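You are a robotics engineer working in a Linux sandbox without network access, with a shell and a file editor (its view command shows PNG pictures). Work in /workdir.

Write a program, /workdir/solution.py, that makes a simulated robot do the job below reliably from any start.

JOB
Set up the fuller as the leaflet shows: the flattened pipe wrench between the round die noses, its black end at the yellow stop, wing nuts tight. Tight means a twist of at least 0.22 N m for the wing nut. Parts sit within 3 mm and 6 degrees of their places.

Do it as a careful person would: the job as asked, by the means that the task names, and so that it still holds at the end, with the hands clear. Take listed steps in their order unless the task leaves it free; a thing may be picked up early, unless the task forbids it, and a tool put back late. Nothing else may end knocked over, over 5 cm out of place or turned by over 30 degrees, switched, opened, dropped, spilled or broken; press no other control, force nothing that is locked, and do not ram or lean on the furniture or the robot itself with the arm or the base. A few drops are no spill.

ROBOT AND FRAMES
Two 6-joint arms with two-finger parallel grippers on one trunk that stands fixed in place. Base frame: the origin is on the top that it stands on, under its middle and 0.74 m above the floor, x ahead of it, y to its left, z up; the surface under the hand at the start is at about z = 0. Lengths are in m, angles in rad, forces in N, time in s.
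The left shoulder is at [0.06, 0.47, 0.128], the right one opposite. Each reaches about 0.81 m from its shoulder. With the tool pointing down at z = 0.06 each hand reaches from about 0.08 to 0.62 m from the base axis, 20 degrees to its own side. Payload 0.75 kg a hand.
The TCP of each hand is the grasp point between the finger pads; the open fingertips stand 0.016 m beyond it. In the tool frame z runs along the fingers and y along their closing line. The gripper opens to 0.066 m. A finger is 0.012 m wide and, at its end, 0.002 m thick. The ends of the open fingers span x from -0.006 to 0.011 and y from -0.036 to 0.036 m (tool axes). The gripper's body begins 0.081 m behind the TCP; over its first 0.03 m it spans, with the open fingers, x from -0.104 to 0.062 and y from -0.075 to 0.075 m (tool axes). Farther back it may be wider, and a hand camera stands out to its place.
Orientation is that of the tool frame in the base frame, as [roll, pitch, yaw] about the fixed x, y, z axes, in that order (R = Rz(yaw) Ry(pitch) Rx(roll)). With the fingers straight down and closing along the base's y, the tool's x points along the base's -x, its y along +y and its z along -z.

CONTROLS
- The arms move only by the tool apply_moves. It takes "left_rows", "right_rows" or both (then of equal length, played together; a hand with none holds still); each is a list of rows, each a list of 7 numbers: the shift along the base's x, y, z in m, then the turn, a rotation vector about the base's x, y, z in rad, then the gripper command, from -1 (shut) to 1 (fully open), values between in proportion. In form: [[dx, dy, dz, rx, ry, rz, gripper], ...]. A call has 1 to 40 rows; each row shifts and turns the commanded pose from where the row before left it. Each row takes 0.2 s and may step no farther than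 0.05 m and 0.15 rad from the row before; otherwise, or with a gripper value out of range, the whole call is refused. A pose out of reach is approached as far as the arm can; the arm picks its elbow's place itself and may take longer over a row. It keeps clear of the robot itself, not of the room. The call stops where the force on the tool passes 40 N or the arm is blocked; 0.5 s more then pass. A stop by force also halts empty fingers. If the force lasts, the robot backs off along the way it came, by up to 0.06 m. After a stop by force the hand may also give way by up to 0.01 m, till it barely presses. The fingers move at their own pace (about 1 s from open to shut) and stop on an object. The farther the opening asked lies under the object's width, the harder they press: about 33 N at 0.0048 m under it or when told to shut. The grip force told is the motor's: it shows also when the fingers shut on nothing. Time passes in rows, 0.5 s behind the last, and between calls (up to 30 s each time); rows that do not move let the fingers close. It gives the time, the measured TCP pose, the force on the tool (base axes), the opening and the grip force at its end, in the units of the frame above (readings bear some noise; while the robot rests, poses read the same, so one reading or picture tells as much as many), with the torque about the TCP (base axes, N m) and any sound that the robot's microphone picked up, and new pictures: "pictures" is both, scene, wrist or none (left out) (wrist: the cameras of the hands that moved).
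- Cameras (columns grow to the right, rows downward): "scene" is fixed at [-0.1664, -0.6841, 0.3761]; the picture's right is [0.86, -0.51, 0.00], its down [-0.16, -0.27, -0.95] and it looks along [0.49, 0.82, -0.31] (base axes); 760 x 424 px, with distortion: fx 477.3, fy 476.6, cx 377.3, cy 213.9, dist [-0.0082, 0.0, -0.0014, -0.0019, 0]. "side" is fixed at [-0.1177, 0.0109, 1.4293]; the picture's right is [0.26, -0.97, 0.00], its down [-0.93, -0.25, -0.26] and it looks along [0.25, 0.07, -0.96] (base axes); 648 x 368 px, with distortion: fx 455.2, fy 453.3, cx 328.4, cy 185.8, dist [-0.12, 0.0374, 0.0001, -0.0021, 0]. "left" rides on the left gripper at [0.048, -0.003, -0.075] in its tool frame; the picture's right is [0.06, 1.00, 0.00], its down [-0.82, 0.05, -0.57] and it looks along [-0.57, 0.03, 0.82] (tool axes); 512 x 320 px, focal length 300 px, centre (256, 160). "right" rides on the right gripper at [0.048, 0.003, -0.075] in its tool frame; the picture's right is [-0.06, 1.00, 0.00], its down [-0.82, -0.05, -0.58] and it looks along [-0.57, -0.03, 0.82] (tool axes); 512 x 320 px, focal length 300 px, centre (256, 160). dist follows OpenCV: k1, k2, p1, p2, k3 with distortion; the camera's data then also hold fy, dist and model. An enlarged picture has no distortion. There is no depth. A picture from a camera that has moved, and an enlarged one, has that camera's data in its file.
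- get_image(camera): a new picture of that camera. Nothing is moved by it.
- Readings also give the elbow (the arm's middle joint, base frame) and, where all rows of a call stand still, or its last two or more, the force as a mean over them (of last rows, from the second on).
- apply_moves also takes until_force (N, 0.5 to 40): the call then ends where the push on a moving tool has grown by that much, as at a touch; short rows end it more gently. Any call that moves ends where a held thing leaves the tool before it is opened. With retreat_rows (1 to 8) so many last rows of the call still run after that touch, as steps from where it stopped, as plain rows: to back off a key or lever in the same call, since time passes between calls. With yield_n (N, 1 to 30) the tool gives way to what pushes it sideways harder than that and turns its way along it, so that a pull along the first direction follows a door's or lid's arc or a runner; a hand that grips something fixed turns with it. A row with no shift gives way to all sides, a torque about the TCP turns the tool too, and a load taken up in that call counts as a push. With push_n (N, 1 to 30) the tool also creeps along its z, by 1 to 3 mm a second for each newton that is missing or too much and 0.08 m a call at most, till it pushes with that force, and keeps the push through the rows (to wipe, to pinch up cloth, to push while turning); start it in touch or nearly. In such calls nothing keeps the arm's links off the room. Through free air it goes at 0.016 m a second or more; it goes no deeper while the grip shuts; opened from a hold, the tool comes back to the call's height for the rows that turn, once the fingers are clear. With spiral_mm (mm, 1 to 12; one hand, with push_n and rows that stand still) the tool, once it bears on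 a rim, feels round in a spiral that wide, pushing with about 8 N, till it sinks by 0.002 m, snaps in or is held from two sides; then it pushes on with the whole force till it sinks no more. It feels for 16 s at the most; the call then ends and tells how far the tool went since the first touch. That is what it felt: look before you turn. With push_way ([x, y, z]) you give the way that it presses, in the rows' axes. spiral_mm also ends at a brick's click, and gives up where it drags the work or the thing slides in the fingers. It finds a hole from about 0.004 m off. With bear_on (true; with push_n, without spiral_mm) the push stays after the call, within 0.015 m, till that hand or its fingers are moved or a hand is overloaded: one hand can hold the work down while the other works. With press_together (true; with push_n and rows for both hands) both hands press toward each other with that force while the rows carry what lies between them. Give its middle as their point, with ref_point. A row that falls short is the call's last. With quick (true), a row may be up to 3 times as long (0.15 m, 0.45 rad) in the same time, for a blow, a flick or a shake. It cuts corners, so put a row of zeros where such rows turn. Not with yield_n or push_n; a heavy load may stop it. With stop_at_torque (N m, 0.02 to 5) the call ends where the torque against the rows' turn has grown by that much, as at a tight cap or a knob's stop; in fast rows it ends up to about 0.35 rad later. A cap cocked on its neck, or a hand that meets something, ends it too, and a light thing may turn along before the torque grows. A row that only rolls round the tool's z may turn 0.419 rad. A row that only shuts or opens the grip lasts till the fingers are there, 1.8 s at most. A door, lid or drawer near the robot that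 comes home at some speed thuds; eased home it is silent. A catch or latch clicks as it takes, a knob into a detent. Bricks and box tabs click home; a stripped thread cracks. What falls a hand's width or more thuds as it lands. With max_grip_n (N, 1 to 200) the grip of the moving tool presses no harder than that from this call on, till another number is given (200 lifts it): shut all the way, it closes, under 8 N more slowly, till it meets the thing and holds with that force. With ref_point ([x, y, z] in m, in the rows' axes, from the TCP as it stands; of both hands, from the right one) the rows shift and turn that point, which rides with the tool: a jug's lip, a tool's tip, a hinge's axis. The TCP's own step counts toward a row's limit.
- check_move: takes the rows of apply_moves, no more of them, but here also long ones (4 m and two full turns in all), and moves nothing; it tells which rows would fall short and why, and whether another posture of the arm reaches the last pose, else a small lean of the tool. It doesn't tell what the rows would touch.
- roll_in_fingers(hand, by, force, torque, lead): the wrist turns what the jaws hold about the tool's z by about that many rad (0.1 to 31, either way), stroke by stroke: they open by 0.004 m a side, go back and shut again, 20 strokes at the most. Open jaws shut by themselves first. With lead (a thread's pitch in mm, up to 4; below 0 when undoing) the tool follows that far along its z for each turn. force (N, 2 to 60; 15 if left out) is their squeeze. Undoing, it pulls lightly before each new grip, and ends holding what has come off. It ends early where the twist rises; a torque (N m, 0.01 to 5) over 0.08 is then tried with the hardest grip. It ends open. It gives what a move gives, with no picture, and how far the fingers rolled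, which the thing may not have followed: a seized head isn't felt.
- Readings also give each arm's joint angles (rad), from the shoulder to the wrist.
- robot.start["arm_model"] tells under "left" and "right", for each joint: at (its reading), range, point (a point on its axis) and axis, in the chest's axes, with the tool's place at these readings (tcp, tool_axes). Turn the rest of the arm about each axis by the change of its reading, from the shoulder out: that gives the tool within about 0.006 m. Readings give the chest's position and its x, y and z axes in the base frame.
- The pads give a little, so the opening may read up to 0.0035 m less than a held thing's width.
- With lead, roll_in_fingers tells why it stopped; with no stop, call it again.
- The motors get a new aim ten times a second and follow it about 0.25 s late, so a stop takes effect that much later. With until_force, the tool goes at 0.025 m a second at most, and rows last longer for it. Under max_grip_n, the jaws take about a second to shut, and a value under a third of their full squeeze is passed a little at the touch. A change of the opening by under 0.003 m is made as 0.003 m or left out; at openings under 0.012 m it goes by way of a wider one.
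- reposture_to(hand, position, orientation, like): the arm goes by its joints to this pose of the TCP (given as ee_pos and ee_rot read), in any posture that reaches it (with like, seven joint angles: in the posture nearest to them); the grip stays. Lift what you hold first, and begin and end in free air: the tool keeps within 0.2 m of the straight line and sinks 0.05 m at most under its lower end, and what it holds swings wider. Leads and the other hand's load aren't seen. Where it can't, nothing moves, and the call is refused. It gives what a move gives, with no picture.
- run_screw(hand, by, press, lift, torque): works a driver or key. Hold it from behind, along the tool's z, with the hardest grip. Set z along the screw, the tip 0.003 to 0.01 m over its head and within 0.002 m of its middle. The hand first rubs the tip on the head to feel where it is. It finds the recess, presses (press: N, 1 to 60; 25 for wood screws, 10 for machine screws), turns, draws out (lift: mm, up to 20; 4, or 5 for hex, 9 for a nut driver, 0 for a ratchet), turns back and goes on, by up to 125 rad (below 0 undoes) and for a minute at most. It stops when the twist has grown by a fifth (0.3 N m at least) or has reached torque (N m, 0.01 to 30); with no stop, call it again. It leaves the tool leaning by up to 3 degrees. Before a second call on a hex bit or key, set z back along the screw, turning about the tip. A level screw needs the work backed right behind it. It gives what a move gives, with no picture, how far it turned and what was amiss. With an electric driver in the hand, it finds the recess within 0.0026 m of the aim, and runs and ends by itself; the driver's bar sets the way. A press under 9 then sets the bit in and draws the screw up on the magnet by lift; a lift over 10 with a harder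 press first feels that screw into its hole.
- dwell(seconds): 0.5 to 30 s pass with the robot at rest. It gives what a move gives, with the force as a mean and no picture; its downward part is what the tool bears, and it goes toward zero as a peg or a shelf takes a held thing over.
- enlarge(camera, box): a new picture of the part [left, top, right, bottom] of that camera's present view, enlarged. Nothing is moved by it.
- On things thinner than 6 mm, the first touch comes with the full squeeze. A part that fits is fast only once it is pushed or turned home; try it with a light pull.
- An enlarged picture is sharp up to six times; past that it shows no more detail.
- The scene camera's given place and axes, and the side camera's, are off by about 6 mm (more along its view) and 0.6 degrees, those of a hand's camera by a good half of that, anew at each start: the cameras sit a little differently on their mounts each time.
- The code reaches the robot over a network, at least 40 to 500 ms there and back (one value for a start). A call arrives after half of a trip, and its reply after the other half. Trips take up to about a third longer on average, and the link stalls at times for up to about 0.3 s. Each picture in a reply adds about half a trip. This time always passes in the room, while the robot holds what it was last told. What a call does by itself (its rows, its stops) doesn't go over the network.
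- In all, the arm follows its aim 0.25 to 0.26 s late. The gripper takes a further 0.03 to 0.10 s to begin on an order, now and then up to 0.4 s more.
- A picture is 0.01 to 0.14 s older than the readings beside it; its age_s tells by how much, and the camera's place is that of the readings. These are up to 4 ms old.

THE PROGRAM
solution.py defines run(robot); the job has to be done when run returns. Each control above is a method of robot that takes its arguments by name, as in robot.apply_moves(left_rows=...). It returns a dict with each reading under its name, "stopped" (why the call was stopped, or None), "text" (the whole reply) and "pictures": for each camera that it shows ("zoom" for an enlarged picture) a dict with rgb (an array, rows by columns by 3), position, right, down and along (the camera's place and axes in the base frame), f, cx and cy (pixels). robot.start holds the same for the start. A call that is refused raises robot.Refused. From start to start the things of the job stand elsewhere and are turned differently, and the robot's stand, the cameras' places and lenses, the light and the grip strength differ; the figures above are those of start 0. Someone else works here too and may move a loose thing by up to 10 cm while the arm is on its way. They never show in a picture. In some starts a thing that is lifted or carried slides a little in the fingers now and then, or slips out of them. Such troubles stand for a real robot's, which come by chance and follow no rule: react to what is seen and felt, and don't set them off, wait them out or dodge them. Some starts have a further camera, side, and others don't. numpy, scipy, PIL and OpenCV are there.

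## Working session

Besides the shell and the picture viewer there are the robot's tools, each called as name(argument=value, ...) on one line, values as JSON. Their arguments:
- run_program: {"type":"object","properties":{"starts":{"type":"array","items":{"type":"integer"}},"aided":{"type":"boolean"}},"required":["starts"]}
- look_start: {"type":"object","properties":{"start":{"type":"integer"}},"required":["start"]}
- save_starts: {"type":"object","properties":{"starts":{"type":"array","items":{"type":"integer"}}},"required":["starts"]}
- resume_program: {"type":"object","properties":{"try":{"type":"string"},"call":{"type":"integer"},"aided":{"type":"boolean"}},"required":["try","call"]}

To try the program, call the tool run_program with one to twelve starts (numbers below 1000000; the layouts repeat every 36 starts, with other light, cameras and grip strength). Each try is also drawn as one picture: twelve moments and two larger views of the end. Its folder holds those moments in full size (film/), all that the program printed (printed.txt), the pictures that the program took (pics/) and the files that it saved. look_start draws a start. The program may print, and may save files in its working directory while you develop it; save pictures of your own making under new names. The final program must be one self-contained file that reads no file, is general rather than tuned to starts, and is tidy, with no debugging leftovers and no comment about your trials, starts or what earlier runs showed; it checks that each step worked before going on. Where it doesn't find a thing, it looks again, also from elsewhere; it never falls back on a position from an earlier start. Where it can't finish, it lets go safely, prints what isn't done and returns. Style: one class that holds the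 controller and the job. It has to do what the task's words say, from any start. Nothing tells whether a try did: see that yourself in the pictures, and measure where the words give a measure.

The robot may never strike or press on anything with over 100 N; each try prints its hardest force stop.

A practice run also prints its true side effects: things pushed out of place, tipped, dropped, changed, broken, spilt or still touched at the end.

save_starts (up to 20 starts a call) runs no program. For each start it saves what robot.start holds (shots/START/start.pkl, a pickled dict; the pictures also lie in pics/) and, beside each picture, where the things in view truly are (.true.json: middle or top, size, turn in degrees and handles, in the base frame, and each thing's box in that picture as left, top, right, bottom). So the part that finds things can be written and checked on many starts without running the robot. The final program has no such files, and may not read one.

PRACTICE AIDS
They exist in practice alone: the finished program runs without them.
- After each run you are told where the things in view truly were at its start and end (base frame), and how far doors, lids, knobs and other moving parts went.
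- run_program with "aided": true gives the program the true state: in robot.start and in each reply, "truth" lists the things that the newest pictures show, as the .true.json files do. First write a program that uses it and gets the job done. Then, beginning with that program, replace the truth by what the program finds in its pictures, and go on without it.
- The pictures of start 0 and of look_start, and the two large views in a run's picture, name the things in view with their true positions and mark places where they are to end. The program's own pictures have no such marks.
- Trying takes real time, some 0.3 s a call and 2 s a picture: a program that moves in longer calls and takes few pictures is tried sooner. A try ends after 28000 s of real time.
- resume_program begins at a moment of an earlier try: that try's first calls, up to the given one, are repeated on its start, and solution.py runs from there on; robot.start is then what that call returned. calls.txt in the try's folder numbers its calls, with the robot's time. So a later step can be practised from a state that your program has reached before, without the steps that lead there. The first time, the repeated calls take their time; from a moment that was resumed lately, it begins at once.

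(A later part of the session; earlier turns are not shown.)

```bash
cd /workdir; cat src/a_geometry.py src/b_models.py src/d_arm.py src/e_parts.py
```

```text
import itertools
from collections import Counter
from contextlib import suppress
from types import SimpleNamespace as Record

import cv2
import numpy as np
from scipy.spatial import ConvexHull, cKDTree
from scipy.spatial.transform import Rotation

MM = 0.001
DEG = np.pi / 180
X, Y, Z = np.eye(3)


# ---------------------------------------------------------------- poses (4 x 4 matrices)

def turn(vector):
    return cv2.Rodrigues(np.asarray(vector, float))[0]


def turn_vector(matrix):
    return Rotation.from_matrix(matrix).as_rotvec()


def pose(place=(0, 0, 0), axes=None):
    result = np.eye(4)
    result[:3, 3] = place
    if axes is not None:
        result[:3, :3] = axes
    return result


def spun(vector):
    return pose(axes=turn(vector))


def inverse(frame):
    return pose(-frame[:3, :3].T @ frame[:3, 3], frame[:3, :3].T)


def carry(frame, points):
    return np.asarray(points) @ frame[:3, :3].T + frame[:3, 3]


def nudged(frame, step):
    """The frame shifted by step[:3] and turned about its own origin by step[3:]."""
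    step = np.r_[step, np.zeros(6 - len(step))]
    return pose(frame[:3, 3] + step[:3], turn(step[3:]) @ frame[:3, :3])


def gap(start, end):
    """The step that nudges start onto end."""
    return np.r_[end[:3, 3] - start[:3, 3], turn_vector(end[:3, :3] @ start[:3, :3].T)]


def raised(frame, height):
    return nudged(frame, Z * height)


def backed(frame, distance):
    return frame @ pose(-Z * distance)


def heading(frame):
    """The frame stood upright, with its x keeping its compass direction."""
    return pose(frame[:3, 3], turn(Z * np.arctan2(frame[1, 0], frame[0, 0])))


def skew(vector):
    return np.cross(np.eye(3), vector)


def length(vector):
    return float(np.linalg.norm(vector))


def unit(vectors):
    return vectors / (np.linalg.norm(vectors, axis=-1, keepdims=True) + 1e-12)


# ---------------------------------------------------------------- shapes built of convex solids

def solid(points_mm, paint):
    points = np.asarray(points_mm, float) * MM
    hull = ConvexHull(points)
    _, first, face_of = np.unique(hull.equations.round(6) + 0.0, axis=0, return_index=True, return_inverse=True)
    return Record(points=points, hull=hull, planes=hull.equations[first], face_of=face_of.ravel(), paint=paint)


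def block(xs, ys, zs, paint):
    return solid(list(itertools.product(xs, ys, zs)), paint)


def circle(radius, sides=32):
    angles = np.arange(sides) * 2 * np.pi / sides
    return radius * np.c_[np.cos(angles), np.sin(angles)]


def post(x, y, rings, paint, sides=32):
    """An upright round solid through rings of (radius, height)."""
    return solid([(x + u, y + v, z) for radius, z in rings for u, v in circle(radius, sides)], paint)


def collar(x, inner, outer, zs, paint):
    """Four walls round a rectangular opening; inner and outer are half sizes."""
    walls = [block((x + s * inner[0], x + s * outer[0]), (-outer[1], outer[1]), zs, paint) for s in (1, -1)]
    return walls + [block((x - inner[0], x + inner[0]), (s * inner[1], s * outer[1]), zs, paint) for s in (1, -1)]


def depth_in(piece, points):
    return -(points @ piece.planes[:, :3].T + piece.planes[:, 3]).max(axis=1)


def covered(solids, points):
    return np.any([depth_in(piece, points) > 0 for piece in solids] + [np.zeros(len(points), bool)], axis=0)


def edge_samples(piece, others, spacing):
    """Rows of point, direction and the two face normals, along those edges of a solid that show."""
    rows = []
    for facet, corners in enumerate(piece.hull.simplices):
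        for corner, neighbour in enumerate(piece.hull.neighbors[facet]):
            one, two = piece.face_of[facet], piece.face_of[neighbour]
            if one < two:
                a, b = piece.points[np.delete(corners, corner)]
                count = int(length(b - a) / spacing + 0.4321) or 1
                for share in (np.arange(count) + 0.5) / count:
                    rows.append(np.r_[a + share * (b - a), unit(b - a), piece.planes[one, :3], piece.planes[two, :3]])
    rows = np.array(rows)
    points, normals, hair = rows[:, :3], (rows[:, 6:9], rows[:, 9:]), 0.03 * MM
    alike = [other for other in others if other.paint == piece.paint]
    shows = np.zeros(len(rows), bool)
    for normal, other in (normals, normals[::-1]):
        outward = unit(other - normal * (other * normal).sum(axis=1, keepdims=True))
        bare = ~covered(others, points + hair * (normal - 3 * outward))
        flush = covered(alike, points + hair * (3 * outward - normal)) & ~covered(others, points + hair * (3 * outward + normal))
        shows |= bare & ~flush
    return rows[shows]


def face_samples(piece, others, spacing):
    """Rows of point and normal, spread evenly over the bare faces of a solid."""
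    corners = piece.points[piece.hull.simplices]
    areas = np.linalg.norm(np.cross(corners[:, 1] - corners[:, 0], corners[:, 2] - corners[:, 0]), axis=1) / 2
    count = int(areas.sum() / spacing ** 2) + 4
    facets = np.searchsorted(np.cumsum(areas), (np.arange(count) + 0.5) / count * areas.sum())
    u, v = np.sqrt(np.arange(1, count + 1) * 0.7548777 % 1), np.arange(1, count + 1) * 0.5698403 % 1
    points = np.einsum("nk,nkd->nd", np.c_[1 - u, u * (1 - v), u * v], corners[facets])
    normals = piece.hull.equations[facets, :3]
    return np.c_[points, normals][~covered(others, points + 0.03 * MM * normals)]


def shape(solids, bores=(), spacing=2.0):
    """A thing's model. Bores are the mouths of round holes: (x, y, z, radius, 1 if facing up or else -1)."""
    spacing *= MM
    edges, faces = [], []
    for piece in solids:
        others = [other for other in solids if other is not piece]
        edges.append(np.insert(edge_samples(piece, others, spacing), 12, piece.paint, axis=1))
        faces.append(np.insert(face_samples(piece, others, 1.5 * spacing), 6, piece.paint, axis=1))
    faces, ring = np.vstack(faces), np.c_[circle(1, 24), np.zeros(24)]
    for x, y, z, radius, facing in bores:
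        centre = np.array([x, y, z]) * MM
        edges.append(np.c_[centre + radius * MM * ring, np.cross(Z, ring), np.tile(facing * Z, (24, 1)), -ring, np.full(24, solids[0].paint)])
        faces = faces[np.linalg.norm(faces[:, :3] - centre, axis=1) > radius * MM]
    edges = np.vstack(edges)
    corners = np.vstack([piece.points for piece in solids])
    skin = np.vstack([edges[:, :3], faces[:, :3]])
    skin = skin[np.unique((skin / (1.5 * spacing)).round(), axis=0, return_index=True)[1]]
    return Record(solids=solids, edges=edges, smooth=(edges[:, 6:9] * edges[:, 9:12]).sum(axis=1) > 0.9, faces=faces, skin=skin,
                  corners=corners[ConvexHull(corners).vertices], middle=faces[:, :3].mean(axis=0), spacing=spacing)


def lowest(model, frame):
    return carry(frame, model.corners)[:, 2].min()


def distance_to(solids, points):
    """About how far each point is from the nearest of the solids; below zero inside."""
    return -np.max([depth_in(piece, points) for piece in solids], axis=0)


def hidden(solids, points, eye):
    """Which points have one of the solids between them and the eye."""
    result = np.zeros(len(points), bool)
    for piece in solids:
        near = points @ piece.planes[:, :3].T + piece.planes[:, 3] + 0.05 * MM
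        far = piece.planes[:, :3] @ eye + piece.planes[:, 3] + 0.05 * MM
        share = near / np.where(near == far, 1e-12, near - far)
        enter = np.where(near > 0, np.where(far > 0, 2, share), 0).max(axis=1)
        leave = np.where((near <= 0) & (far > 0), share, 1).min(axis=1)
        result |= enter < leave
    return result


# ---------------------------------------------------------------- the things, in mm, upright on z = 0

BLUE, YELLOW, GREEN, RED, BRASS, BLACK, STEEL, WOOD, PAPER = range(9)
BOTH = (1, -1)
STUD_Y, FRONT_POCKET_X = 75, -100
LEAFLET_PROFILE, LEAFLET_HALF_WIDTH = [(-96, 0), (37, 265), (96, 0)], 210


def base_shape():
    solids = [block((-34.4, 59.4), (-124.7, 124.7), (0, 12), BLUE), block((-127.2, -34.4), (-35, 35), (0, 12), BLUE),
              block((46.5, 55.3), (-21.7, 21.7), (12, 60.7), YELLOW)]
    solids += collar(0, (7.6, 22.6), (15.7, 30.7), (12, 24.2), BLUE)
    solids += collar(FRONT_POCKET_X, (12.6, 16.6), (18.7, 22.7), (12, 24.2), BLUE)
    for side in BOTH:
        solids += [post(0, side * STUD_Y, [(6, 12), (6, 77.2)], STEEL, 16), post(0, side * STUD_Y, [(4.7, 77.2), (4.7, 92.3)], STEEL, 16)]
        solids += [post(x, side * 110, [(6.3, 12), (6.3, 16.2)], STEEL, 6) for x in (-20, 44.8)]
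    return shape(solids, spacing=4)


def rack_shape(round_dies=()):
    """The rack with its two flat dies, and with those round ones that are given with their poses."""
    solids = [block((-54.7, 54.7), (-75, 75), (0, 16.8), WOOD)]
    solids += [solid(carry(frame, model.solids[0].points) / MM, BLACK) for model, frame in round_dies]
    solids += [block((-12, 12), (75 * side, 97 * side), (0, 3), BLACK) for side in BOTH]
    solids += [block((28, 42), (18, 62), (16.8, 68), STEEL), block((-42, -28), (-62, -18), (16.8, 38), STEEL)]
    return shape(solids, spacing=4)


def die_shape(height, nose_up):
    profile = [(7, 0), (-7, 0)] + [(7 * np.cos(a), height - 7 + 7 * np.sin(a)) for a in np.linspace(0, np.pi, 11)]
    return shape([solid([(x, 22 * side, z if nose_up else height - z) for x, z in profile for side in BOTH], BLACK)])


def rest_shape():
    solids = [block((-12, 12), (-16, 16), (0, 14), GREEN), block((-6.8, 6.8), (-7.8, 7.8), (14, 26.3), GREEN),
              block((-7, 7), (-21, 21), (26.3, 34), GREEN)]
    ear = [(13.5, 34), (21, 34), (21, 46), (17, 46), (13.5, 41)]
    return shape(solids + [solid([(x, side * y, z) for x in (7, -7) for y, z in ear], GREEN) for side in BOTH])


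def wrench_shape():
    """The black end points to -x and the loop to +y."""
    def stretch(sections, paint):
        return solid([(x, side * half, z) for x, half, zs in sections for side in BOTH for z in zs], paint)
    solids = [stretch([(-108.5, 15, (0, 4.5)), (-29, 15, (0, 4.5))], BLACK), stretch([(-29, 15, (0, 4.5)), (17, 11.7, (0, 14))], BLACK),
              block((17, 59), (-12, 12), (0, 14), RED), block((59, 100), (-13, 13), (0, 16), RED),
              block((100, 109), (-13, 13), (0, 16), STEEL), block((66, 74), (13, 35), (0, 16), RED),
              block((88, 96), (13, 35), (0, 16), RED), block((74, 88), (30, 35), (0, 16), RED)]
    return shape(solids, spacing=3)


def sleeve_shape():
    return shape([post(0, 0, [(11, 0), (11, 54)], STEEL)], [(0, 0, 54, 6.6, 1), (0, 0, 0, 6.6, -1)])


def guide_shape():
    solids = collar(0, (7.6, 22.6), (17, 90), (0, 12), BLUE) + collar(0, (7.6, 22.6), (12.8, 27.8), (12, 26), BLUE)
    return shape(solids, [(0, side * STUD_Y, z, 6.6, facing) for side in BOTH for z, facing in ((12, 1), (0, -1))], spacing=3)


def nut_shape():
    wing = [(7.3, 1.8), (16, 5.9), (22, 14), (21.9, 20), (19, 24), (14, 24), (7.5, 12.3)]
    wings = [solid([(side * x, y, z) for x, z in wing for y in (2.2, -2.2)], BRASS) for side in BOTH]
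    return shape([post(0, 0, [(10.2, 0), (10.2, 11.7)], BRASS)] + wings, [(0, 0, 11.7, 5.5, 1), (0, 0, 0, 5.5, -1)], spacing=1.5)


def leaflet_shape():
    return shape([solid([(x, side * LEAFLET_HALF_WIDTH, z) for x, z in LEAFLET_PROFILE for side in BOTH], PAPER)], spacing=9)


def robot_shape():
    """The feet of both arms, and the mast that leans back between them."""
    solids = [post(50, 470 * side, [(105, 0), (105, 22), (70, 80)], BLACK, 12) for side in BOTH]
    solids += [block((-150, 0), (415 * side, 525 * side), (0, 75), BLACK) for side in BOTH]
    mast = [(x + u, v, z) for x, z in ((0, 50), (-190, 500)) for u, v in circle(28, 8)]
    return shape(solids + [post(0, 0, [(50, 0), (50, 35), (38, 80)], BLACK, 12), solid(mast, BLACK)], spacing=9)


def wall_points():
    """The boards behind the bench and at its left end, as they stand to the base."""
    foot = [(465, y) for y in range(-700, 700, 30)] + [(x, 700) for x in range(-350, 465, 30)]
    return np.array([(x, y, z) for x, y in foot for z in range(15, 450, 30)]) * MM


# A finger in the tool frame, on the +y side of a shut gripper: its tapering body and the knuckle above it.
FINGER = [np.array([(8.6, 0, 16), (8.6, 2, 16), (-1.2, 0, 16), (-1.2, 2, 16),
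                    (21.5, 6.3, -48), (21.5, 29.8, -48), (-24.6, 6.3, -48), (-24.6, 29.8, -48)]) * MM,
          np.array(list(itertools.product((4, 27.3), (5.5, 36), (-47, -56)))) * MM]
# The three straight edges that make its outline in the hand camera's picture.
FINGER_LINES = np.array([[(8.64, 1.9, 16), (17.9, 21.9, -30)], [(-1.19, -0.09, 16), (8.64, -0.09, 16)],
                         [(-17.97, 4.6, -30), (-1.19, -0.09, 16)]]) * MM

# The gripper's body, its camera and the wrist, in the tool frame.
HAND = [block((-104, 62), (-75, 75), (-125, -81), BLACK), block((25, 62), (-24, 24), (-81, -66), BLACK),
        block((-24, 24), (-58, 58), (-81, -56), BLACK), block((-55, 55), (-50, 50), (-255, -125), BLACK)]
FINGER_SOLIDS = [solid(points / MM, BLACK) for points in FINGER]
PAD = np.array([3.7, 0, 12]) * MM


# ---------------------------------------------------------------- an arm's geometry

JOINTS = [0, 1, 3, 4, 5, 6]
OPEN = 0.066
# Beyond these angles the controller holds that the arm would meet the robot's body, or the arm is too straight to steer.
WAIST_LIMIT, ELBOW_LIMITS = 1.338, (0.3, 2.82)
DOWN = np.diag([-1.0, 1.0, -1.0])


def angle_about(axis, start, end):
    return np.arctan2(axis @ skew(start) @ end, start @ end - (axis @ start) * (axis @ end))


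def forward(arm, joints):
    """The tool's pose, and for each joint its axis and a point on it."""
    moved, axes, points = np.eye(4), [], []
    for axis, point, angle in zip(arm.axes, arm.points, joints):
        axes.append(moved[:3, :3] @ axis)
        points.append(carry(moved, point))
        rotation = turn(axis * angle)
        moved = moved @ pose(point - rotation @ point, rotation)
    return moved @ arm.tool, np.array(axes), np.array(points)


def arm_of(model, chest):
    """The arm with all its joints at zero."""
    u, _, v = np.linalg.svd(np.transpose(model["tool_axes"]))
    arm = Record(axes=unit(np.array(model["axis"])[JOINTS]), points=np.array(model["point"])[JOINTS] + chest,
                 tool=pose(np.add(model["tcp"], chest), u @ v))
    tool, axes, points = forward(arm, -np.array(model["at"])[JOINTS])
    limits = np.array(model["range"])[JOINTS] + (0.1, -0.1)
    limits[0], limits[2] = (-WAIST_LIMIT, WAIST_LIMIT), ELBOW_LIMITS
    return Record(axes=axes, points=points, tool=tool, limits=limits, wrist=carry(inverse(tool), points[4]))


def backward(arm, tool):
    """The joint angles, elbow up, that bring the tool to a pose; out of reach the elbow comes out straight."""
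    axes, (_, shoulder, elbow, _, wrist, _) = arm.axes, arm.points
    reach = carry(tool, arm.wrist) - shoulder
    waist = angle_about(axes[0], wrist - shoulder, reach)
    upper, lower = elbow - shoulder, wrist - elbow
    cosine = (reach @ reach - upper @ upper - lower @ lower) / (2 * length(upper) * length(lower))
    bend = np.arccos(np.clip(cosine, -1, 1)) - angle_about(axes[2], upper, lower)
    lift = angle_about(axes[1], upper + turn(axes[2] * bend) @ lower, turn(-axes[0] * waist) @ reach)
    rest = turn(-axes[2] * bend) @ turn(-axes[1] * lift) @ turn(-axes[0] * waist) @ tool[:3, :3] @ arm.tool[:3, :3].T
    pointing = rest @ axes[5]
    twist = angle_about(axes[3], skew(axes[4]) @ axes[5], pointing)
    pitch = angle_about(axes[4], axes[5], turn(-axes[3] * twist) @ pointing)
    roll = angle_about(axes[5], axes[4], turn(-axes[4] * pitch) @ turn(-axes[3] * twist) @ rest @ axes[4])
    return np.array([waist, lift, bend, twist, pitch, roll])


def twists(axes, points, at):
    """The step of a frame at a point for a turn about each of the axes."""
    return np.r_[np.cross(axes, at - points).T, axes.T]


def sag(joints):
    """How far the joints' aims lie from where gravity lets them come to rest."""
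    radius = 0.306 * np.sin(joints[1] + 0.197) + 0.3 * np.sin(joints[1] + joints[2])
    return np.array([0, -0.045 * radius, -0.007, 0, -0.003, 0])


def drawn_in(arm, frame, reach):
    """The frame, shifted level toward the shoulder until the wrist is within this distance of it."""
    offset = carry(frame, arm.wrist) - arm.points[1]
    excess = length(offset[:2]) - np.sqrt(max(reach ** 2 - offset[2] ** 2, 0.04))
    return nudged(frame, -unit(offset[:2]) * max(excess, 0))


def in_steps(arm, corners, shift, angle):
    """Joint angles along straight lines through the corners, no farther apart than this shift and angle of the tool."""
    result = [corners[0]]
    for start, end in zip(corners, corners[1:]):
        frames = [forward(arm, joints)[0] for joints in np.linspace(start, end, 5)]
        steps = np.array([gap(*pair) for pair in zip(frames, frames[1:])])
        count = 4 * max(np.linalg.norm(steps[:, :3], axis=1).max() / shift, np.linalg.norm(steps[:, 3:], axis=1).max() / angle)
        result += list(np.linspace(start, end, int(count) + 2)[1:])
    return result


def rows_through(arm, stations, opening):
    frames = [forward(arm, joints)[0] for joints in stations]
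    return [[*gap(*pair).tolist(), float(np.clip(2 * opening / OPEN - 1, -1, 1))] for pair in zip(frames, frames[1:])]


def clearance(frame, opening, obstacles, load=None, shut=None):
    """How clear of the table and the obstacles the hand is at a pose, with a load (model, pose in the tool frame),
    or with its fingers anywhere between shut and this opening."""
    local = carry(inverse(frame), obstacles[:, :3])
    near = (abs(local) < (0.17, 0.14, 0.3)).all(axis=1) & (local[:, 2] < (0.17 if load else 0.05))
    local, leeway = local[near], obstacles[near, 3]
    nearest_half = np.clip(abs(local[:, 1]) - 5.3 * MM + 0.27 * local[:, 2], (shut or opening) / 2, opening / 2)
    mirrored = np.c_[local[:, 0], abs(local[:, 1]) - nearest_half, local[:, 2]]
    gaps = np.minimum(distance_to(HAND, local), distance_to(FINGER_SOLIDS, mirrored))
    corners = [piece.points for piece in HAND] + [finger_points(FINGER[0], side, opening) for side in BOTH]
    if load:
        gaps = np.minimum(gaps, distance_to(load[0].solids, carry(inverse(load[1]), local)))
        corners.append(carry(load[1], load[0].corners))
    return min((gaps * leeway).min(initial=1), 3 * carry(frame, np.vstack(corners))[:, 2].min())


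# ---------------------------------------------------------------- the parts: how they may lie, are held, and are to end

def stance(model, down):
    """The model on the table, with one of its directions pointing down."""
    frame = pose(axes=Rotation.align_vectors([-Z], [unit(np.array(down, float))])[0].as_matrix())
    return raised(frame, -lowest(model, frame))


def grasps_of(model, pinches, flips):
    """The poses of the tool, in a part's frame, at which it can pinch the part without touching it elsewhere."""
    grasps, skin = [], np.insert(model.skin + Z, 3, 1, axis=1)
    for (point, line, width, cost, fitting), flip, tilt in itertools.product(pinches, flips, np.arange(-170, 181, 10) * DEG):
        along = turn(line * tilt) @ -Z
        axes = np.c_[np.cross(flip * line, along), flip * line, along]
        frame = pose(np.array(point) * MM + Z * 3 * MM * abs(np.sin(tilt)) - axes @ PAD, axes)
        if clearance(raised(frame, 1), (width + 8) * MM, skin) > 2 * MM:
            grasps.append(Record(frame=frame, width=width * MM, cost=cost, fitting=fitting))
    return grasps


def kind_of(model, paint, downs=(-Z,), turns=1, pinches=(), goals=(), entry=0, heavy=False):
    """Downs: the sides that it can lie on. Turns: how many turns about z leave it alike. Pinches: the pads' middle, their closing
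    line, the width between them, and a cost for carrying and one for fitting it so. Goals: its poses on the base. Entry: how far it
    has to be lowered into them."""
    painted = model.faces[model.faces[:, 6] == paint]
    tumbles = [turn(Z * azimuth) @ turn(Y * slope) @ -Z for slope in np.arange(0, 181, 30) * DEG
               for azimuth in np.arange(0, 2 * np.pi / turns - 1e-6, 31 * DEG / (np.sin(slope) + 1e-6))]
    return Record(model=model, paint=paint, key=painted[:, :3].mean(axis=0), area=len(painted) * (1.5 * model.spacing) ** 2 / 4,
                  stances=[stance(model, down) for down in downs], tumbles=[stance(model, down) for down in tumbles],
                  turns=turns, entry=entry * MM, heavy=heavy, alike=[spun(Z * 2 * np.pi * index / turns) for index in range(turns)],
                  grasps=grasps_of(model, pinches, BOTH[:1 + turns % 2]),
                  goals=[pose(np.array(goal[:3]) * MM, turn(Z * sum(goal[3:]) * DEG)) for goal in goals])


def all_kinds():
    """The kinds of parts, in the leaflet's order."""
    nut_pinches = [((0, 0, 7), turn(Z * yaw * DEG) @ Y, 20.4, abs(yaw) / 30, 0) for yaw in (0, 18, -18, 36, -36)] + [((0, 0, 14), X, 44, 1, 2)]
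    wrench_pinches = [((21.5, 0, 7), Y, 24, 0.5, 0), ((33, 0, 7), Y, 24, 0, 0), ((50.5, 0, 7), Y, 24, 3, 1)]
    kinds = {
        "short die": kind_of(die_shape(34, True), BLACK, (-Z, X, Y), 2, [((0, 0, 21), Y, 44, 0, 0), ((0, 0, 21), X, 14, 0.5, 6)], [(0, 0, 12)], 12.2),
        "stock rest": kind_of(rest_shape(), GREEN, (-Z, (1, 0, 0.16), (0, 1, -0.19), Z), 2, [((0, 0, 31), Y, 42, 0, 0), ((0, 0, 27), X, 14, 0, 6)],
                              [(FRONT_POCKET_X, 0, 12)], 12.2),
        "wrench": kind_of(wrench_shape(), RED, (-Z, Z, -Y), 1, wrench_pinches, [(-62.5, 0, 46, 180)], 14.7, True),
        "sleeve": kind_of(sleeve_shape(), STEEL, (-Z, X), 24, [((0, 0, 40), Y, 22, 0, 0)], [(0, side * STUD_Y, 12) for side in BOTH], 80.3),
        "guide": kind_of(guide_shape(), BLUE, (-Z, Z, X), 2, [((0, 0, 19), Y, 55.6, 0, 0), ((0, 0, 19), X, 25.6, 0, 2.5)], [(0, 0, 66)], 26.3, True),
        "wing nut": kind_of(nut_shape(), BRASS, (-Z, (0, 12.3, 8), (0.3, 1, 0), (-0.3, 1, 0), Z), 2, nut_pinches, [(0, side * STUD_Y, 87) for side in BOTH], 5.8),
        "long die": kind_of(die_shape(64, False), BLACK, (X, Y, Z), 2, [((0, 0, 53), Y, 44, 0, 0), ((0, 0, 53), X, 14, 0.5, 4)], [(0, 0, 53)], 39)}
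    kinds["sleeve"].alike += [pose(Z * 54 * MM, turn(Y * np.pi)) @ alike for alike in kinds["sleeve"].alike]
    return kinds


RACK_SLOTS = {"short die": pose(np.array([-35, 40, 4]) * MM), "long die": pose(np.array([35, -40, 4]) * MM)}
# The tool's pose on a wing nut that it turns; the nut's height when it is down on the guide; its thread's pitch.
NUT_GRIP = pose(np.array([2.5, 0, 19]) * MM, DOWN)
NUT_SEAT, PITCH = 78 * MM, 1.5 * MM
```

```bash
cd /workdir; cat src/f_core.py src/g_find.py
```

```text
# The spread of an arm's unknown errors: lasting joint offsets, passing ones, the tool's mounting, the arm's stand.
ARM_ERRORS = np.r_[np.array([0.7, 0.3, 0.3, 2.2, 1.6, 3.0, 0.05, 0.05, 0.07, 0.12, 0.2, 0.15]) * DEG,
                   [1 * MM] * 3, [0.15 * DEG] * 3, [1.5 * MM] * 3, [0.25 * DEG] * 3]
ALL_ERRORS = np.r_[ARM_ERRORS, ARM_ERRORS, 0.03, 0.03, 8 * DEG]
STICTION = np.array([5, 8, 6, 2, 1, 5]) * 1e-3
RELAY_COST, DETOUR_COST = 4, 20
SLANTS = [(0, 1), (12, 0), (12, 1), (22, 0), (22, 1)]
BEARING = 7.5
# The twist (N m) that the wing nuts get beyond the wrist's own friction.
TIGHTENING = 0.5
# The places over which the left hand, and mirrored the right one, looks all round.
OUTLOOKS = [(0.272, 0.258, 0.28), (0.34, 0.12, 0.25), (0.2, 0.2, 0.2), (0.34, 0.42, 0.22)]


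class Setback(Exception):
    """A step did not work out and has to be tried anew."""


class Fitter:
    """The controller of both arms and the job of setting up the fuller."""

    def __init__(self, robot):
        self.robot, self.now = robot, robot.start
        self.hands = [self.new_hand("left", 1, 0), self.new_hand("right", -1, 24)]
        self.errors, self.doubt = np.zeros(len(ALL_ERRORS)), np.diag(ALL_ERRORS ** 2)
        self.kinds = all_kinds()
        self.base = Record(model=base_shape(), frame=None, leeway=3)
        self.rack = Record(model=rack_shape(), frame=None, leeway=2)
        self.leaflet = Record(model=leaflet_shape(), frame=None, leeway=0.5)
        self.parts = [Record(name=name, kind=kind, model=kind.model, frame=None, leeway=1, floor=0.0, play=1, last=None,
                             home=None, examined=[], goal=None, seat=None, tight=False) for name, kind in self.kinds.items() for _ in kind.goals]
        self.mishaps = Counter()
        self.trunk = Record(model=robot_shape(), frame=np.eye(4), leeway=0.4)
        self.walls = Record(model=Record(skin=wall_points()), frame=None, leeway=0.8)
        self.things = [self.trunk, self.base, self.rack, self.leaflet] + self.parts

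    # ------------------------------------------------------------ where the hands truly are

    def new_hand(self, name, side, first):
        hand = Record(name=name, side=side, arm=arm_of(self.now["arm_model"][name], self.now["chest position"]),
                      slots=np.arange(first, first + 24), slack=np.zeros(6), opening=OPEN, held=None, grasp=None, table=None)
        hand.mount = inverse(self.reading(hand)) @ camera_of(self.now["pictures"][name])
        hand.joints = backward(hand.arm, self.reading(hand))
        return hand

    def reading(self, hand):
        return pose(self.now[hand.name + "_ee_pos"], Rotation.from_euler("xyz", self.now[hand.name + "_ee_rot"]).as_matrix())

    def corrections(self, hand):
        """The joint offsets, the stand's displacement and the tool's, as learnt from the pictures of the base."""
        lasting, passing, tool, stand = self.errors[hand.slots].reshape(4, 6)
        shoulder = pose(hand.arm.points[1])
        return lasting + passing, nudged(shoulder, stand) @ inverse(shoulder), nudged(np.eye(4), tool)

    def tool(self, hand, joints=None):
        """The true pose of the tool at these joint readings, or at the present ones."""
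        offsets, stand, tool = self.corrections(hand)
        return stand @ forward(hand.arm, (hand.joints if joints is None else joints) + offsets)[0] @ tool

    def joints_for(self, hand, frame):
        offsets, stand, tool = self.corrections(hand)
        return backward(hand.arm, inverse(stand) @ frame @ inverse(tool)) - offsets

    def forget(self, hand, amount):
        """Let the passing offsets fade, as they do when the arm moves or its load changes."""
        keep = np.ones(len(self.errors))
        keep[hand.slots[6:12]] = np.exp(-amount)
        self.errors *= keep
        self.doubt = self.doubt * np.outer(keep, keep) + np.diag((1 - keep ** 2) * ALL_ERRORS ** 2)

    def sway(self, view, point):
        """How each error would seem to move a thing at this point in the view."""
        hand = view.hand
        tool, axes, points = forward(hand.arm, view.joints + self.corrections(hand)[0])
        joints, turned = twists(axes, points, point), tool[:3, :3]
        result = np.zeros((6, len(self.errors)))
        result[:, hand.slots] = -np.c_[joints, joints, np.r_[turned, 0 * turned], twists(turned.T, tool[:3, 3], point),
                                       np.eye(6, 3), twists(np.eye(3), hand.arm.points[1], point)]
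        return result

    def anchor(self, view, others=(), reach=30, least=0.24):
        """Fit the base in a view, up to reach px from where it is expected, and learn the arm's errors from it."""
        base = self.base
        if outline(view, base.model, base.frame, others).weights.sum() < 15:
            return False
        sway = self.sway(view, base.frame[:3, 3])
        sway[[0, 1, 5], [-3, -2, -1]] = 1
        expected = sway @ self.doubt @ sway.T + np.diag(np.r_[[0.1 * MM] * 3, [0.03 * DEG] * 3] ** 2)
        prior = np.linalg.inv(expected)
        found = fit(view, base.model, base.frame, base.frame, prior, (5, 3, 2, 2), others)
        starts = [base.frame] + [frame for _, frame in slide(view, base.model, base.frame, reach, others, reach // 15)]
        for start in starts:
            other = fit(view, base.model, start, base.frame, prior, (14, 10, 7, 5, 3, 2, 2), others)
            found = other if other.support > found.support + 0.02 else found
        view.support = found.support  # dev
        if found.support < least:
            return False
        gain = self.doubt @ sway.T @ prior
        change = gain @ gap(base.frame, found.frame)
        self.errors += change
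        self.doubt -= gain @ (expected - np.linalg.inv(prior + found.seen)) @ gain.T
        base.frame = nudged(base.frame, [change[-3], change[-2], 0, 0, 0, change[-1]])
        for part in self.parts:
            if part.seat is not None:
                part.frame = base.frame @ part.seat
        view.frame = self.tool(view.hand, view.joints) @ view.hand.mount
        return True

    def view(self, hand, picture, joints, width):
        view = make_view(picture, self.tool(hand, joints) @ hand.mount, hand.mount, width, hand.table)
        view.hand, view.joints = hand, joints
        return view

    # ------------------------------------------------------------ finding things

    def known(self, *but):
        return [thing for thing in self.things if thing.frame is not None and not any(thing is one for one in but)]

    def others(self, *but):
        """Model and pose of everything that is known to stand about."""
        return [(thing.model, thing.frame) for thing in self.known(*but)]

    def accept(self, part, find):
        part.frame, part.floor, part.play = find.frame, find.floor, find.play

    def sight(self, part, view, reach, least):
        """Fit a part anew near where it is believed to be. Tells whether it is there."""
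        others = self.others(part)
        starts = [part.frame] + [frame for _, frame in slide(view, part.model, part.frame, reach, others, 2)]
        fits = [rate(view, part.model, start, others, part.floor, part.play, (reach / 3, reach / 4, 5, 3, 2, 2)) for start in starts]
        found = max(fits, key=lambda one: one.score)
        self.snap(view, "sight %s p%.2f" % (part.name, found.painted), part.model, found.frame, others, found.score, gap(part.frame, found.frame))  # dev
        if found.score > least:
            part.frame = found.frame
        return found.score > least

    def find_base(self, views):
        """Find the base in the views and calibrate both arms on it."""
        kind = kind_of(self.base.model, BLUE)
        finds = [(find, view) for view in views for find in spot([view], kind, [], kind.stances)[:1]]
        for find, first in sorted(finds, key=lambda one: -one[0].score)[:3]:
            self.base.frame = heading(raised(find.frame, -find.frame[2, 3]))
            self.errors[:] = 0
            for reach in (45, 15):
                self.doubt, anchored = np.diag(ALL_ERRORS ** 2), set()
                for view in sorted(views, key=lambda view: view is not first):
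                    self.forget(view.hand, 9)
                    view.frame = self.tool(view.hand, view.joints) @ view.hand.mount
                    if coverage(view, self.base.model, self.base.frame)[1] > 0.25 and self.anchor(view, (), reach, CONVINCING if reach > 15 else FAINT):
                        anchored.add(view.hand.name)
            for view in views:
                self.forget(view.hand, 9)
                view.frame = self.tool(view.hand, view.joints) @ view.hand.mount
            if len(anchored) == 2:
                self.walls.frame = self.base.frame
                return True
        self.base.frame = None
        return False

    def find_rack(self, views):
        """Find the rack in the views, and with it the dies that stand in it."""
        full = kind_of(rack_shape([(self.kinds[name].model, slot) for name, slot in RACK_SLOTS.items()]), WOOD)
        for find in spot(views, full, self.others(), full.stances)[:1]:
            self.trace("rack", find.score)  # dev
            if find.score > FAINT:
                self.rack.frame = find.frame
                for part in self.parts:
                    if part.name in RACK_SLOTS:
                        part.frame, part.floor = find.frame @ RACK_SLOTS[part.name], RACK_SLOTS[part.name][2, 3]

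    def find_parts(self, views):
        """Look in the views for whatever is not known to be anywhere, standing upright."""
        if self.leaflet.frame is None:
            self.leaflet.frame = find_leaflet(views)
        if self.rack.frame is None:
            self.find_rack(views)
        for name in ("guide", "wrench", "stock rest", "wing nut", "sleeve"):
            kind, missing = self.kinds[name], [part for part in self.parts if part.name == name and part.frame is None]
            finds = spot(views, kind, self.others(), kind.stances[:1], len(missing)) if missing else []
            self.trace_finds(name, finds)  # dev
            for part, find in zip(missing, finds):
                if find.score > FAINT:
                    self.accept(part, find)

    def outlook(self, hand, place, roll):
        """The posture that has the tool over a place, with the camera looking down and out at this roll of the wrist."""
        joints = self.joints_for(hand, pose(place, DOWN))
        joints[5] = roll
        return self.nearest_joints(hand, self.tool(hand, joints) @ spun(Y * 8 * DEG))

    def look_round(self, hand, place):
        """Views all round from over a place. The first of them also calibrate the hand's camera."""
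        shots = []
        self.make_room(hand)
        for roll in np.arange(-150, 151, 60) * DEG * (1 if hand.joints[5] < 0 else -1):
            if shots:
                self.glide(hand, [self.outlook(hand, place, roll)], 0.04)
            else:
                self.travel(hand, self.outlook(hand, place, roll))
            shots.append((self.picture(hand), hand.joints))
        if hand.table is None:
            pictures = [picture for picture, _ in shots]
            hand.mount, hand.table = fit_mount(pictures, hand.mount, OPEN), table_colour(pictures)
        return [self.view(hand, picture, joints, OPEN) for picture, joints in shots]

    def survey(self, wanted):
        """Look over the bench with both hands, from one place after another, until the wanted parts are found."""
        for x, y, z in OUTLOOKS:
            views = []
            for hand in self.hands:
                with suppress(Setback):
                    views += self.look_round(hand, (x, y * hand.side, z))
            if self.base.frame is not None or self.find_base(views):
                self.find_parts(views)
                for part in wanted:
                    if part.frame is None and (self.rack.frame is not None or part.name not in RACK_SLOTS):
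                        self.follow(part, spot(views, part.kind, self.others(), part.kind.stances))
                if all(part.frame is not None for part in wanted):
                    return

    def vantages(self, place, distance):
        """Hands and postures that have a place in view from a distance: the easiest first, and each from another side."""
        obstacles, options, eyes = self.obstacles(), [], []
        for hand, yaw, tilt in itertools.product(self.hands, np.arange(0, 360, 30), (0, 20, -20, 40)):
            axes = turn(Z * yaw * DEG) @ DOWN @ turn(Y * tilt * DEG)
            frame = pose(place - axes @ carry(hand.mount, distance * (Z - 0.15 * Y)), axes)
            options.append((self.strain(hand, frame) + ((tilt - 10) / 20) ** 2, hand, frame))
        for cost, hand, frame in sorted(options, key=lambda option: option[0]):
            eye = (frame @ hand.mount)[:3, 3]
            if cost < np.inf and all(length(eye - other) > distance / 3 for other in eyes) and clearance(frame, OPEN, obstacles) > 0.03:
                eyes.append(eye)
                yield hand, self.joints_for(hand, frame)

    def views_of(self, place, distance, count):
        """Views of a place from so many sides, each taken when it is asked for."""
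        for hand, joints in itertools.islice(self.vantages(place, distance), count + 3):
            with suppress(Setback):
                if count:
                    self.make_room(hand)
                    self.travel(hand, joints)
                    count -= 1
                    yield self.look(hand)

    def examine(self, part, place):
        """Look round a place on the table from three sides. Gives the finds of a part's kind there, best first.
        A find counts for more where it lies flat on the table, the same way up as the part was, and near where it was."""
        kind, views, others = part.kind, list(self.views_of(place * (1, 1, 0), 0.27, 3)), self.others()
        finds = spot(views, kind, others, kind.stances)
        finds += scrutinise(views, kind, others, kind.stances) + scrutinise(views, kind, others, kind.tumbles)
        if views and part.home is not None:
            finds += [settle(views, kind.model, part.home @ spun(8 * DEG * axis), others) for axis in (0 * X, X, -X, Y, -Y)]
        finds = [find for find in finds if sunk(kind.model, find.frame, others) < 0.1]
        for find in finds:
            upright, away = (1, np.inf) if part.last is None else (part.last[2, 2], length(gap(part.last, find.frame)[:2]))
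            find.score += 0.03 * (find.play == 1) + 0.06 * upright * find.frame[2, 2] + 0.05 * np.exp(-(away / 0.08) ** 2)
        self.trace_finds("examine", distinct(kind, finds), views, kind, others)  # dev
        return distinct(kind, finds)

    def follow(self, part, leads):
        """Examine the likeliest leads, and those that turn up on the way, until the part is plain to see."""
        for _ in range(3):
            leads = [lead for lead in distinct(part.kind, leads) if lead.score > DOUBTFUL - 0.05
                     and all(apart(part.kind, lead.frame, seen.frame) > 0.04 for seen in part.examined)]
            if leads and part.frame is None:
                finds = self.examine(part, carry(leads[0].frame, part.model.middle))
                central = [find for find in finds if length(gap(leads[0].frame, find.frame)[:2]) < 0.08]
                part.examined += central + [Record(score=0.0, frame=leads[0].frame)]
                leads += finds
                if finds and finds[0].score > CONVINCING + 0.06:
                    self.accept(part, finds[0])

    def search(self, part):
        """Look for a lost part round where it was last, then all over the bench; in the end take the best that was seen."""
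        part.examined = []
        if part.last is not None:
            self.follow(part, [Record(score=1.0, frame=part.last)])
        if part.frame is None:
            self.survey([part])
        for find in distinct(part.kind, part.examined)[:1]:
            if part.frame is None and find.score > FAINT:
                self.accept(part, find)
        if part.frame is None:
            raise Setback("it is nowhere to be seen")
```

```bash
cd /workdir; cat src/h_move.py src/i_plan.py
```

```text
    # ------------------------------------------------------------ moving

    def note(self, reply):
        self.now = reply
        for hand in self.hands:
            joints = backward(hand.arm, self.reading(hand))
            self.forget(hand, length((joints - hand.joints) * (1, 1, 1, 1, 1, 0.3)) / 0.3)
            hand.joints = joints

    def width(self, hand):
        return self.now[hand.name + "_width"]

    def bears(self, hand):
        """Whether something pushes the hand up harder than its joints' friction could."""
        return self.now[hand.name + "_ft_force"][2] > BEARING

    def aim(self, hand):
        """The joint angles that the arm is being told to hold."""
        return hand.joints + sag(hand.joints) + hand.slack

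    def send(self, hand, rows, **options):
        self.note(self.robot.apply_moves(**{hand.name + "_rows": rows}, **options))
        if self.now["stopped"]:
            self.trace("stopped", self.now["stopped"])  # dev
        return not self.now["stopped"]

    def glide(self, hand, stations, pace=0.035, touching=False, **options):
        """Move through joint stations, leading each joint by its friction. Tells whether the move ran to its end."""
        aims, lean = [self.aim(hand)], np.clip(hand.slack, -STICTION, STICTION)
        angle = 0.33 if options.get("quick") else min(4 * pace, 0.12)
        stations = in_steps(hand.arm, [hand.joints] + list(stations), pace, angle)
        for last, joints in zip(stations, stations[1:]):
            lean = np.clip(lean + 6 * (joints - last), -STICTION, STICTION)
            aims.append(joints + sag(joints) + lean)
        rows = rows_through(hand.arm, in_steps(hand.arm, aims, 0.047, max(angle + 0.02, 0.14)), hand.opening)
        finished = all(self.send(hand, rows[first:first + 40], **options) for first in range(0, len(rows), 40))
        self.glide_log(hand, stations, aims, touching)  # dev
        hand.slack = aims[-1] - hand.joints - sag(hand.joints) if finished else np.zeros(6)
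        if not touching:
            hand.slack = np.clip(hand.slack, -STICTION, STICTION)
        return finished

    def line(self, hand, target, pace=0.012, **options):
        """Move the tool straight to a pose, or as near to it as the arm reaches."""
        start = self.tool(hand)
        step = gap(start, target)
        shares = np.linspace(0, 1, int(max(length(step[:3]) / pace, length(step[3:]) / 0.1)) + 2)[1:]
        return self.glide(hand, [self.nearest_joints(hand, nudged(start, share * step)) for share in shares], 1.2 * pace, **options)

    def nearest_joints(self, hand, frame, reach=0.604):
        """The joint angles for a pose, or for one close to it that is within the arm's reach and limits."""
        joints = self.joints_for(hand, frame)
        wrist = carry(forward(hand.arm, joints)[0], hand.arm.wrist)
        if length(wrist - hand.arm.points[1]) > reach:
            joints = self.joints_for(hand, drawn_in(hand.arm, frame, reach - 0.003))
        return np.clip(joints, *hand.arm.limits.T)

    def trim(self, hand, target, tolerance=1 * MM, point=PAD):
        """Move to a pose and correct by the readings until a point of the tool is within the tolerance."""
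        for attempt in range(4):
            miss = gap(self.tool(hand) @ pose(point), target @ pose(point))
            if self.bears(hand) and miss[2] < 0:
                target = raised(target, 0.5 * MM - miss[2])
            elif length(miss * (1, 1, 0.5, 0.06, 0.06, 0.06)) < tolerance:
                break
            if not self.line(hand, target):
                raise Setback("the hand met something")

    def set_opening(self, hand, opening):
        hand.opening = opening
        self.send(hand, rows_through(hand.arm, [hand.joints] * 2, opening))

    def picture(self, hand):
        self.send(hand, rows_through(hand.arm, [hand.joints] * 2, hand.opening), pictures="wrist")
        return self.now["pictures"][hand.name]

    def look(self, hand):
        return self.view(hand, self.picture(hand), hand.joints, self.width(hand))

    # ------------------------------------------------------------ keeping clear

    def obstacles(self, *but):
        """Points on all that stands about, each with the number of times that a gap to it counts."""
        things = [thing for thing in self.known(*but) + [self.walls] if thing.frame is not None]
        return np.vstack([np.insert(carry(thing.frame, thing.model.skin), 3, thing.leeway, axis=1) for thing in things])

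    def lifted(self, hand, joints, height, reach):
        """The posture that has the hand and its load above a height, with the wrist within a reach of the shoulder."""
        frame = self.tool(hand, joints)
        bottom = min(carry(frame, PAD)[2], lowest(hand.held.model, frame @ hand.grasp) if hand.held else np.inf)
        return self.nearest_joints(hand, raised(frame, max(height - bottom, 0)), reach)

    def detours(self, hand, end):
        """The corners of ways to a posture: up and straight across, or else by the open air ahead, where the tool turns."""
        start = hand.joints
        far = length(self.tool(hand, end)[:2, 3] - self.tool(hand)[:2, 3]) > 0.06
        for height, reach in itertools.product((0.085, 0.125, 0.16, 0.21, 0.29) if far else (0, 0.085, 0.125, 0.16), (0.6, 0.52, 0.42)):
            yield [self.lifted(hand, joints, height, limit) for joints, limit in ((start, 0.6), (start, reach), (end, reach), (end, 0.6))]
        for height, y in itertools.product((0.125, 0.2), (0.12, 0.3)):
            ahead = [self.nearest_joints(hand, pose((0.28, y * hand.side, height + 0.04), self.tool(hand, joints)[:3, :3])) for joints in (start, end)]
            yield [self.lifted(hand, start, height, 0.6), *ahead, self.lifted(hand, end, height, 0.6)]

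    def routes(self, hand, end):
        """Ways through joint space to a posture: those with room to spare, then the least tight of the others."""
        obstacles, load, options = self.obstacles(), hand.held and (hand.held.model, hand.grasp), []
        for corners in self.detours(hand, end):
            frames = [self.tool(hand, joints) for joints in in_steps(hand.arm, [hand.joints] + corners + [end], 0.03, 0.25)]
            spans = np.array([length(gap(*pair) * (1, 1, 1, 0.08, 0.08, 0.08)) for pair in zip(frames, frames[1:])])
            wanted = np.minimum(0.03, 0.004 + 0.4 * np.minimum(spans.cumsum(), spans.sum() - spans.cumsum()))[:-1]
            room = np.array([clearance(frame, self.width(hand), obstacles, load) for frame in frames[1:-1]])
            if (room >= wanted).all():
                yield corners + [end]
            else:
                options.append((spans.sum() + 40 * np.maximum(wanted - room, 0).sum() + 4 * (room < 1.5 * MM).sum(), corners + [end]))
        self.trace("tight route", min(cost for cost, _ in options) if options else None)  # dev
        yield from (corners for _, corners in sorted(options, key=lambda option: option[0])[:4])

    def allowed(self, hand, stations):
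        """Whether the robot's own controller would follow these joint stations."""
        rows = rows_through(hand.arm, in_steps(hand.arm, [self.aim(hand)] + [joints + sag(joints) for joints in stations], 0.12, 0.6), hand.opening)
        reply = self.robot.check_move(**{hand.name + "_rows": rows[:40]})["text"]
        if "every row is in reach" not in reply:  # dev
            self.trace("refused", reply[:300])  # dev
        return "every row is in reach" in reply

    def travel(self, hand, end):
        """Go to a posture through free air."""
        for corners in itertools.islice(self.routes(hand, end), 6):
            if self.allowed(hand, corners):
                stations = [hand.joints]
                for corner in corners:
                    stations += [corner, corner] if length(corner - stations[-1]) > 0.01 else []
                if not self.glide(hand, stations[1:-1] + [end]):
                    raise Setback("the way was blocked")
                return
        raise Setback("no way there")

    def make_room(self, hand):
        for other in self.hands:
            if other is not hand and other.side * self.tool(other)[1, 3] < 0.43:
                self.park(other)

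    def park(self, hand):
        joints = self.joints_for(hand, pose((0.26, 0.48 * hand.side, 0.24), DOWN))
        self.travel(hand, np.r_[joints[:5], np.clip(hand.joints[5], -1.5, 1.5)])

    # ------------------------------------------------------------ choosing hands, grasps and places to pass things on

    def strain(self, hand, frame):
        """How awkward a pose is for an arm; endless where it is out of reach."""
        if length(carry(frame, hand.arm.wrist) - hand.arm.points[1]) > 0.63:
            return np.inf
        joints = self.joints_for(hand, frame)
        spare = np.minimum(joints - hand.arm.limits[:, 0], hand.arm.limits[:, 1] - joints)
        inward = length(backed(frame, 0.05)[:3, 3] - hand.arm.points[1] * (1, 1, 0.27))
        if (spare < (0.012, 0.05, 0.05, 0.05, 0.05, 0.05)).any() or joints[2] < 0.42 or inward < 0.155:
            return np.inf
        near_limits = (np.maximum(1 - spare / (0.05, 0.3, 0.25, 0.4, 0.3, 0.4), 0) ** 2).sum() + (max(0.205 - inward, 0) / 0.015) ** 2
        return (max(0.9 - joints[2], 0) / 0.35) ** 2 + near_limits + 0.02 * joints[5] ** 2

    def burden(self, hand, tool, load):
        """How hard it is on the shoulder to lift something heavy at this place; endless where it is too weak."""
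        points = forward(hand.arm, self.joints_for(hand, tool))[2]
        lever = np.linalg.norm((np.vstack([points[2], points[4], load]) - points[1])[:, :2], axis=1).sum()
        return (max(lever - 1.36, 0) / 0.04) ** 2 if lever < 1.48 else np.inf

    def hold(self, hand, kind, grasp, frame, rise, obstacles, lean=0, aside=0):
        """The best way for a hand to have a grasp on a part at a pose: its cost, the pose among the alike ones, the opening.
        A hand that leans sideways, or stands aside (1 or -1) as far as it can, tips or drags the part into its grasp as it closes."""
        grip = grasp.frame @ pose(PAD) @ spun(X * lean * DEG) @ pose(Y * aside * ((OPEN - grasp.width) / 2 - 4.5 * MM) - PAD)
        tips = np.vstack([finger_points(FINGER[0], side, grasp.width + 0.01) for side in BOTH])
        options, floor = [], max(lowest(kind.model, frame), 0)
        for alike in kind.alike:
            tool = raised(frame @ alike @ grip, abs(np.sin(lean * DEG)) * grasp.width / 2)
            tilt, glance = np.arccos(np.clip([-tool[2, 2], -tool[2, :3] @ hand.mount[:3, 2]], -1, 1)) / DEG
            lift = max(floor + 2 * MM - carry(tool, tips)[:, 2].min(), 0)
            if tilt < 82 and lift < 4 * MM:
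                tool = raised(tool, lift)
                cost = 0.5 * (tilt / 30) ** 2 + (max(glance - 50, 0) / 15) ** 2 + abs(lean) / 4 + 2 * abs(aside) + lift / (2 * MM)
                cost += self.strain(hand, tool) / 2
                if cost < np.inf:
                    cost += self.strain(hand, raised(tool, rise)) / 2 + (self.burden(hand, tool, frame[:3, 3]) if kind.heavy else 0)
                options.append((cost, frame @ alike, tool, lift))
        best, wary = Record(cost=np.inf), self.mishaps[hand.name, grasp.width, kind.paint] ** 2
        for cost, place, tool, lift in sorted(options, key=lambda option: option[0]):
            for extra in (OPEN,) if aside else (0.03, 0.018, 0.01):
                least = cost + wary + 15 * max(0.03 - extra, 0)
                if least < best.cost:
                    opening = min(grasp.width + extra, OPEN)
                    room = clearance(tool, opening, obstacles, shut=grasp.width)
                    total = least + (max(0.012 - room, 0) / 0.006) ** 2
                    if room > 2.5 * MM and total < best.cost:
                        best = Record(cost=total, frame=place, grip=inverse(place) @ tool, opening=opening, lean=lean, lift=lift)
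        return best

    def holds(self, kind, frame, rise, obstacles, *slant):
        """For each hand and grasp that can have a part at a pose, how it does so; the best first."""
        found = [(hand, grasp, self.hold(hand, kind, grasp, frame, rise, obstacles, *slant)) for hand in self.hands for grasp in kind.grasps]
        return sorted((one for one in found if one[2].cost < np.inf), key=lambda one: one[2].cost)

    def admits(self, hand, hold):
        """Whether the robot's own controller lets the hand get to a hold and up from it."""
        tool = hold.frame @ hold.grip
        way = [self.nearest_joints(hand, frame) for frame in (backed(tool, 0.07), tool, raised(tool, 0.028))]
        return self.allowed(hand, [self.lifted(hand, joints, 0.2, 0.55) for joints in (hand.joints, way[0])] + way)

    def pickings(self, part, obstacles):
        """The holds that pick a part up; slanting ones too if the others are awkward. Near a shoulder the controller has a say."""
        starts = []
        for lean, aside in [(0, 0)] + [(sign * lean, sign * aside) for lean, aside in SLANTS for sign in BOTH]:
            if all(start.cost > 2 + abs(lean) / 4 + 2 * abs(aside) for _, _, start in starts):
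                for hand, grasp, start in self.holds(part.kind, part.frame, 0.025, obstacles, lean, aside)[:12 if lean or aside else None]:
                    if length(part.frame[:2, 3] - hand.arm.points[1, :2]) > 0.25 or self.admits(hand, start):
                        starts.append((hand, grasp, start))
        return starts

    def legs(self, kind, starts, spot, obstacles):
        """The ways to bring a part from one of the starting holds to a spot on the table, best first."""
        found = [Record(hand=hand, grasp=grasp, start=start, end=self.hold(hand, kind, grasp, spot, 0.025, obstacles), goal=None)
                 for hand, grasp, start in starts]
        for leg in found:
            leg.cost = leg.start.cost + leg.end.cost + leg.grasp.cost
        return sorted((leg for leg in found if leg.cost < np.inf), key=lambda leg: leg.cost)

    def free_spots(self, kind, lying, hands, obstacles):
        """Poses on the bare table for a part in this stance, the handiest for the hands first."""
        wrench = self.kinds["wrench"]
        nearest = cKDTree(np.vstack([obstacles[obstacles[:, 2] < 0.2, :2], carry(self.base.frame @ wrench.goals[0], wrench.model.skin)[:, :2]]))
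        spots = []
        for yaw in np.arange(0, 2 * np.pi / (kind.turns if lying[2, 2] > 0.9 else 1) - 1e-6, 30 * DEG):
            frame = spun(Z * yaw) @ lying
            places = np.array(list(itertools.product(np.arange(0.08, 0.46, 0.025), np.arange(-0.4, 0.41, 0.025))))
            points = carry(frame, kind.model.skin[::len(kind.model.skin) // 40 + 1])[:, :2]
            room = nearest.query(places[:, None] + points)[0].min(axis=1)
            costs = (np.maximum(0.06 - room, 0) / 0.025) ** 2
            for hand, comfortable in hands:
                ahead, inward = ((places - hand.arm.points[1, :2]) * (1, -hand.side)).T
                radius, behind = np.hypot(ahead, inward), inward * np.cos(WAIST_LIMIT) - ahead * np.sin(WAIST_LIMIT)
                costs += ((np.maximum([radius - comfortable, 0.3 - radius, behind + 0.53 - comfortable], 0) / 0.03) ** 2).sum(axis=0)
            spots += [(cost, nudged(frame, place)) for cost, place, free in zip(costs, places, room) if free > 0.022]
        chosen = []
        for _, frame in sorted(spots, key=lambda spot: spot[0]):
            if all(length(gap(frame, other) * (1, 1, 1, 0.1, 0.1, 0.1)) > 0.03 for other in chosen):
                chosen.append(frame)
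                yield frame

    def plan(self, part, starts, goal, direct):
        """The legs from one of the starting holds that take a part to its goal (if direct), or to a spot on the table on the way."""
        kind, obstacles = part.kind, self.obstacles(part)
        ends = self.holds(kind, self.base.frame @ goal, kind.entry + 0.012, obstacles)
        for _, grasp, end in ends:
            end.cost = 2 * end.cost + grasp.fitting
        legs = [Record(hand=hand, grasp=grasp, start=start, end=end, cost=start.cost + end.cost + grasp.cost, goal=goal)
                for hand, grasp, start in starts for other, same, end in ends if direct and other is hand and same is grasp]
        for lying in kind.stances:
            best = min((leg.cost for leg in legs), default=np.inf)
            if best < DETOUR_COST and (lying is not kind.stances[0] or lying[2, 2] < 0.9):
                break
            for giver, taker in itertools.product(self.hands, repeat=2):
                firsts = [start for start in starts if start[0] is giver]
                lasts = [end for end in ends if end[0] is taker]
                if firsts and lasts:
                    spots = self.free_spots(kind, lying, [(giver, 0.54), (taker, 0.51)], obstacles)
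                    legs += self.relays(kind, firsts, lasts, spots, obstacles, min((leg.cost for leg in legs), default=np.inf))
        return legs

    def relays(self, kind, firsts, lasts, spots, obstacles, best):
        """Legs from one of the first holds to a spot, best if one of the last holds goes on from it. Stops where none would beat the best."""
        least, legs = RELAY_COST + sum(min(hold.cost for _, _, hold in holds) for holds in (firsts, lasts)), []
        for index, spot in enumerate(itertools.islice(spots, 60)):
            if best < least + 0.15 * index:
                break
            onward = self.legs(kind, lasts, spot, obstacles)
            for leg in self.legs(kind, firsts, spot, obstacles)[:3] if onward or index < 8 and best > DETOUR_COST else ():
                leg.cost += RELAY_COST + (onward[0].cost if onward else DETOUR_COST)
                legs.append(leg)
                best = min(best, leg.cost)
        return legs

    def possible(self, leg):
        self.make_room(leg.hand)
        return self.admits(leg.hand, leg.start) and self.admits(leg.hand, leg.end)
```

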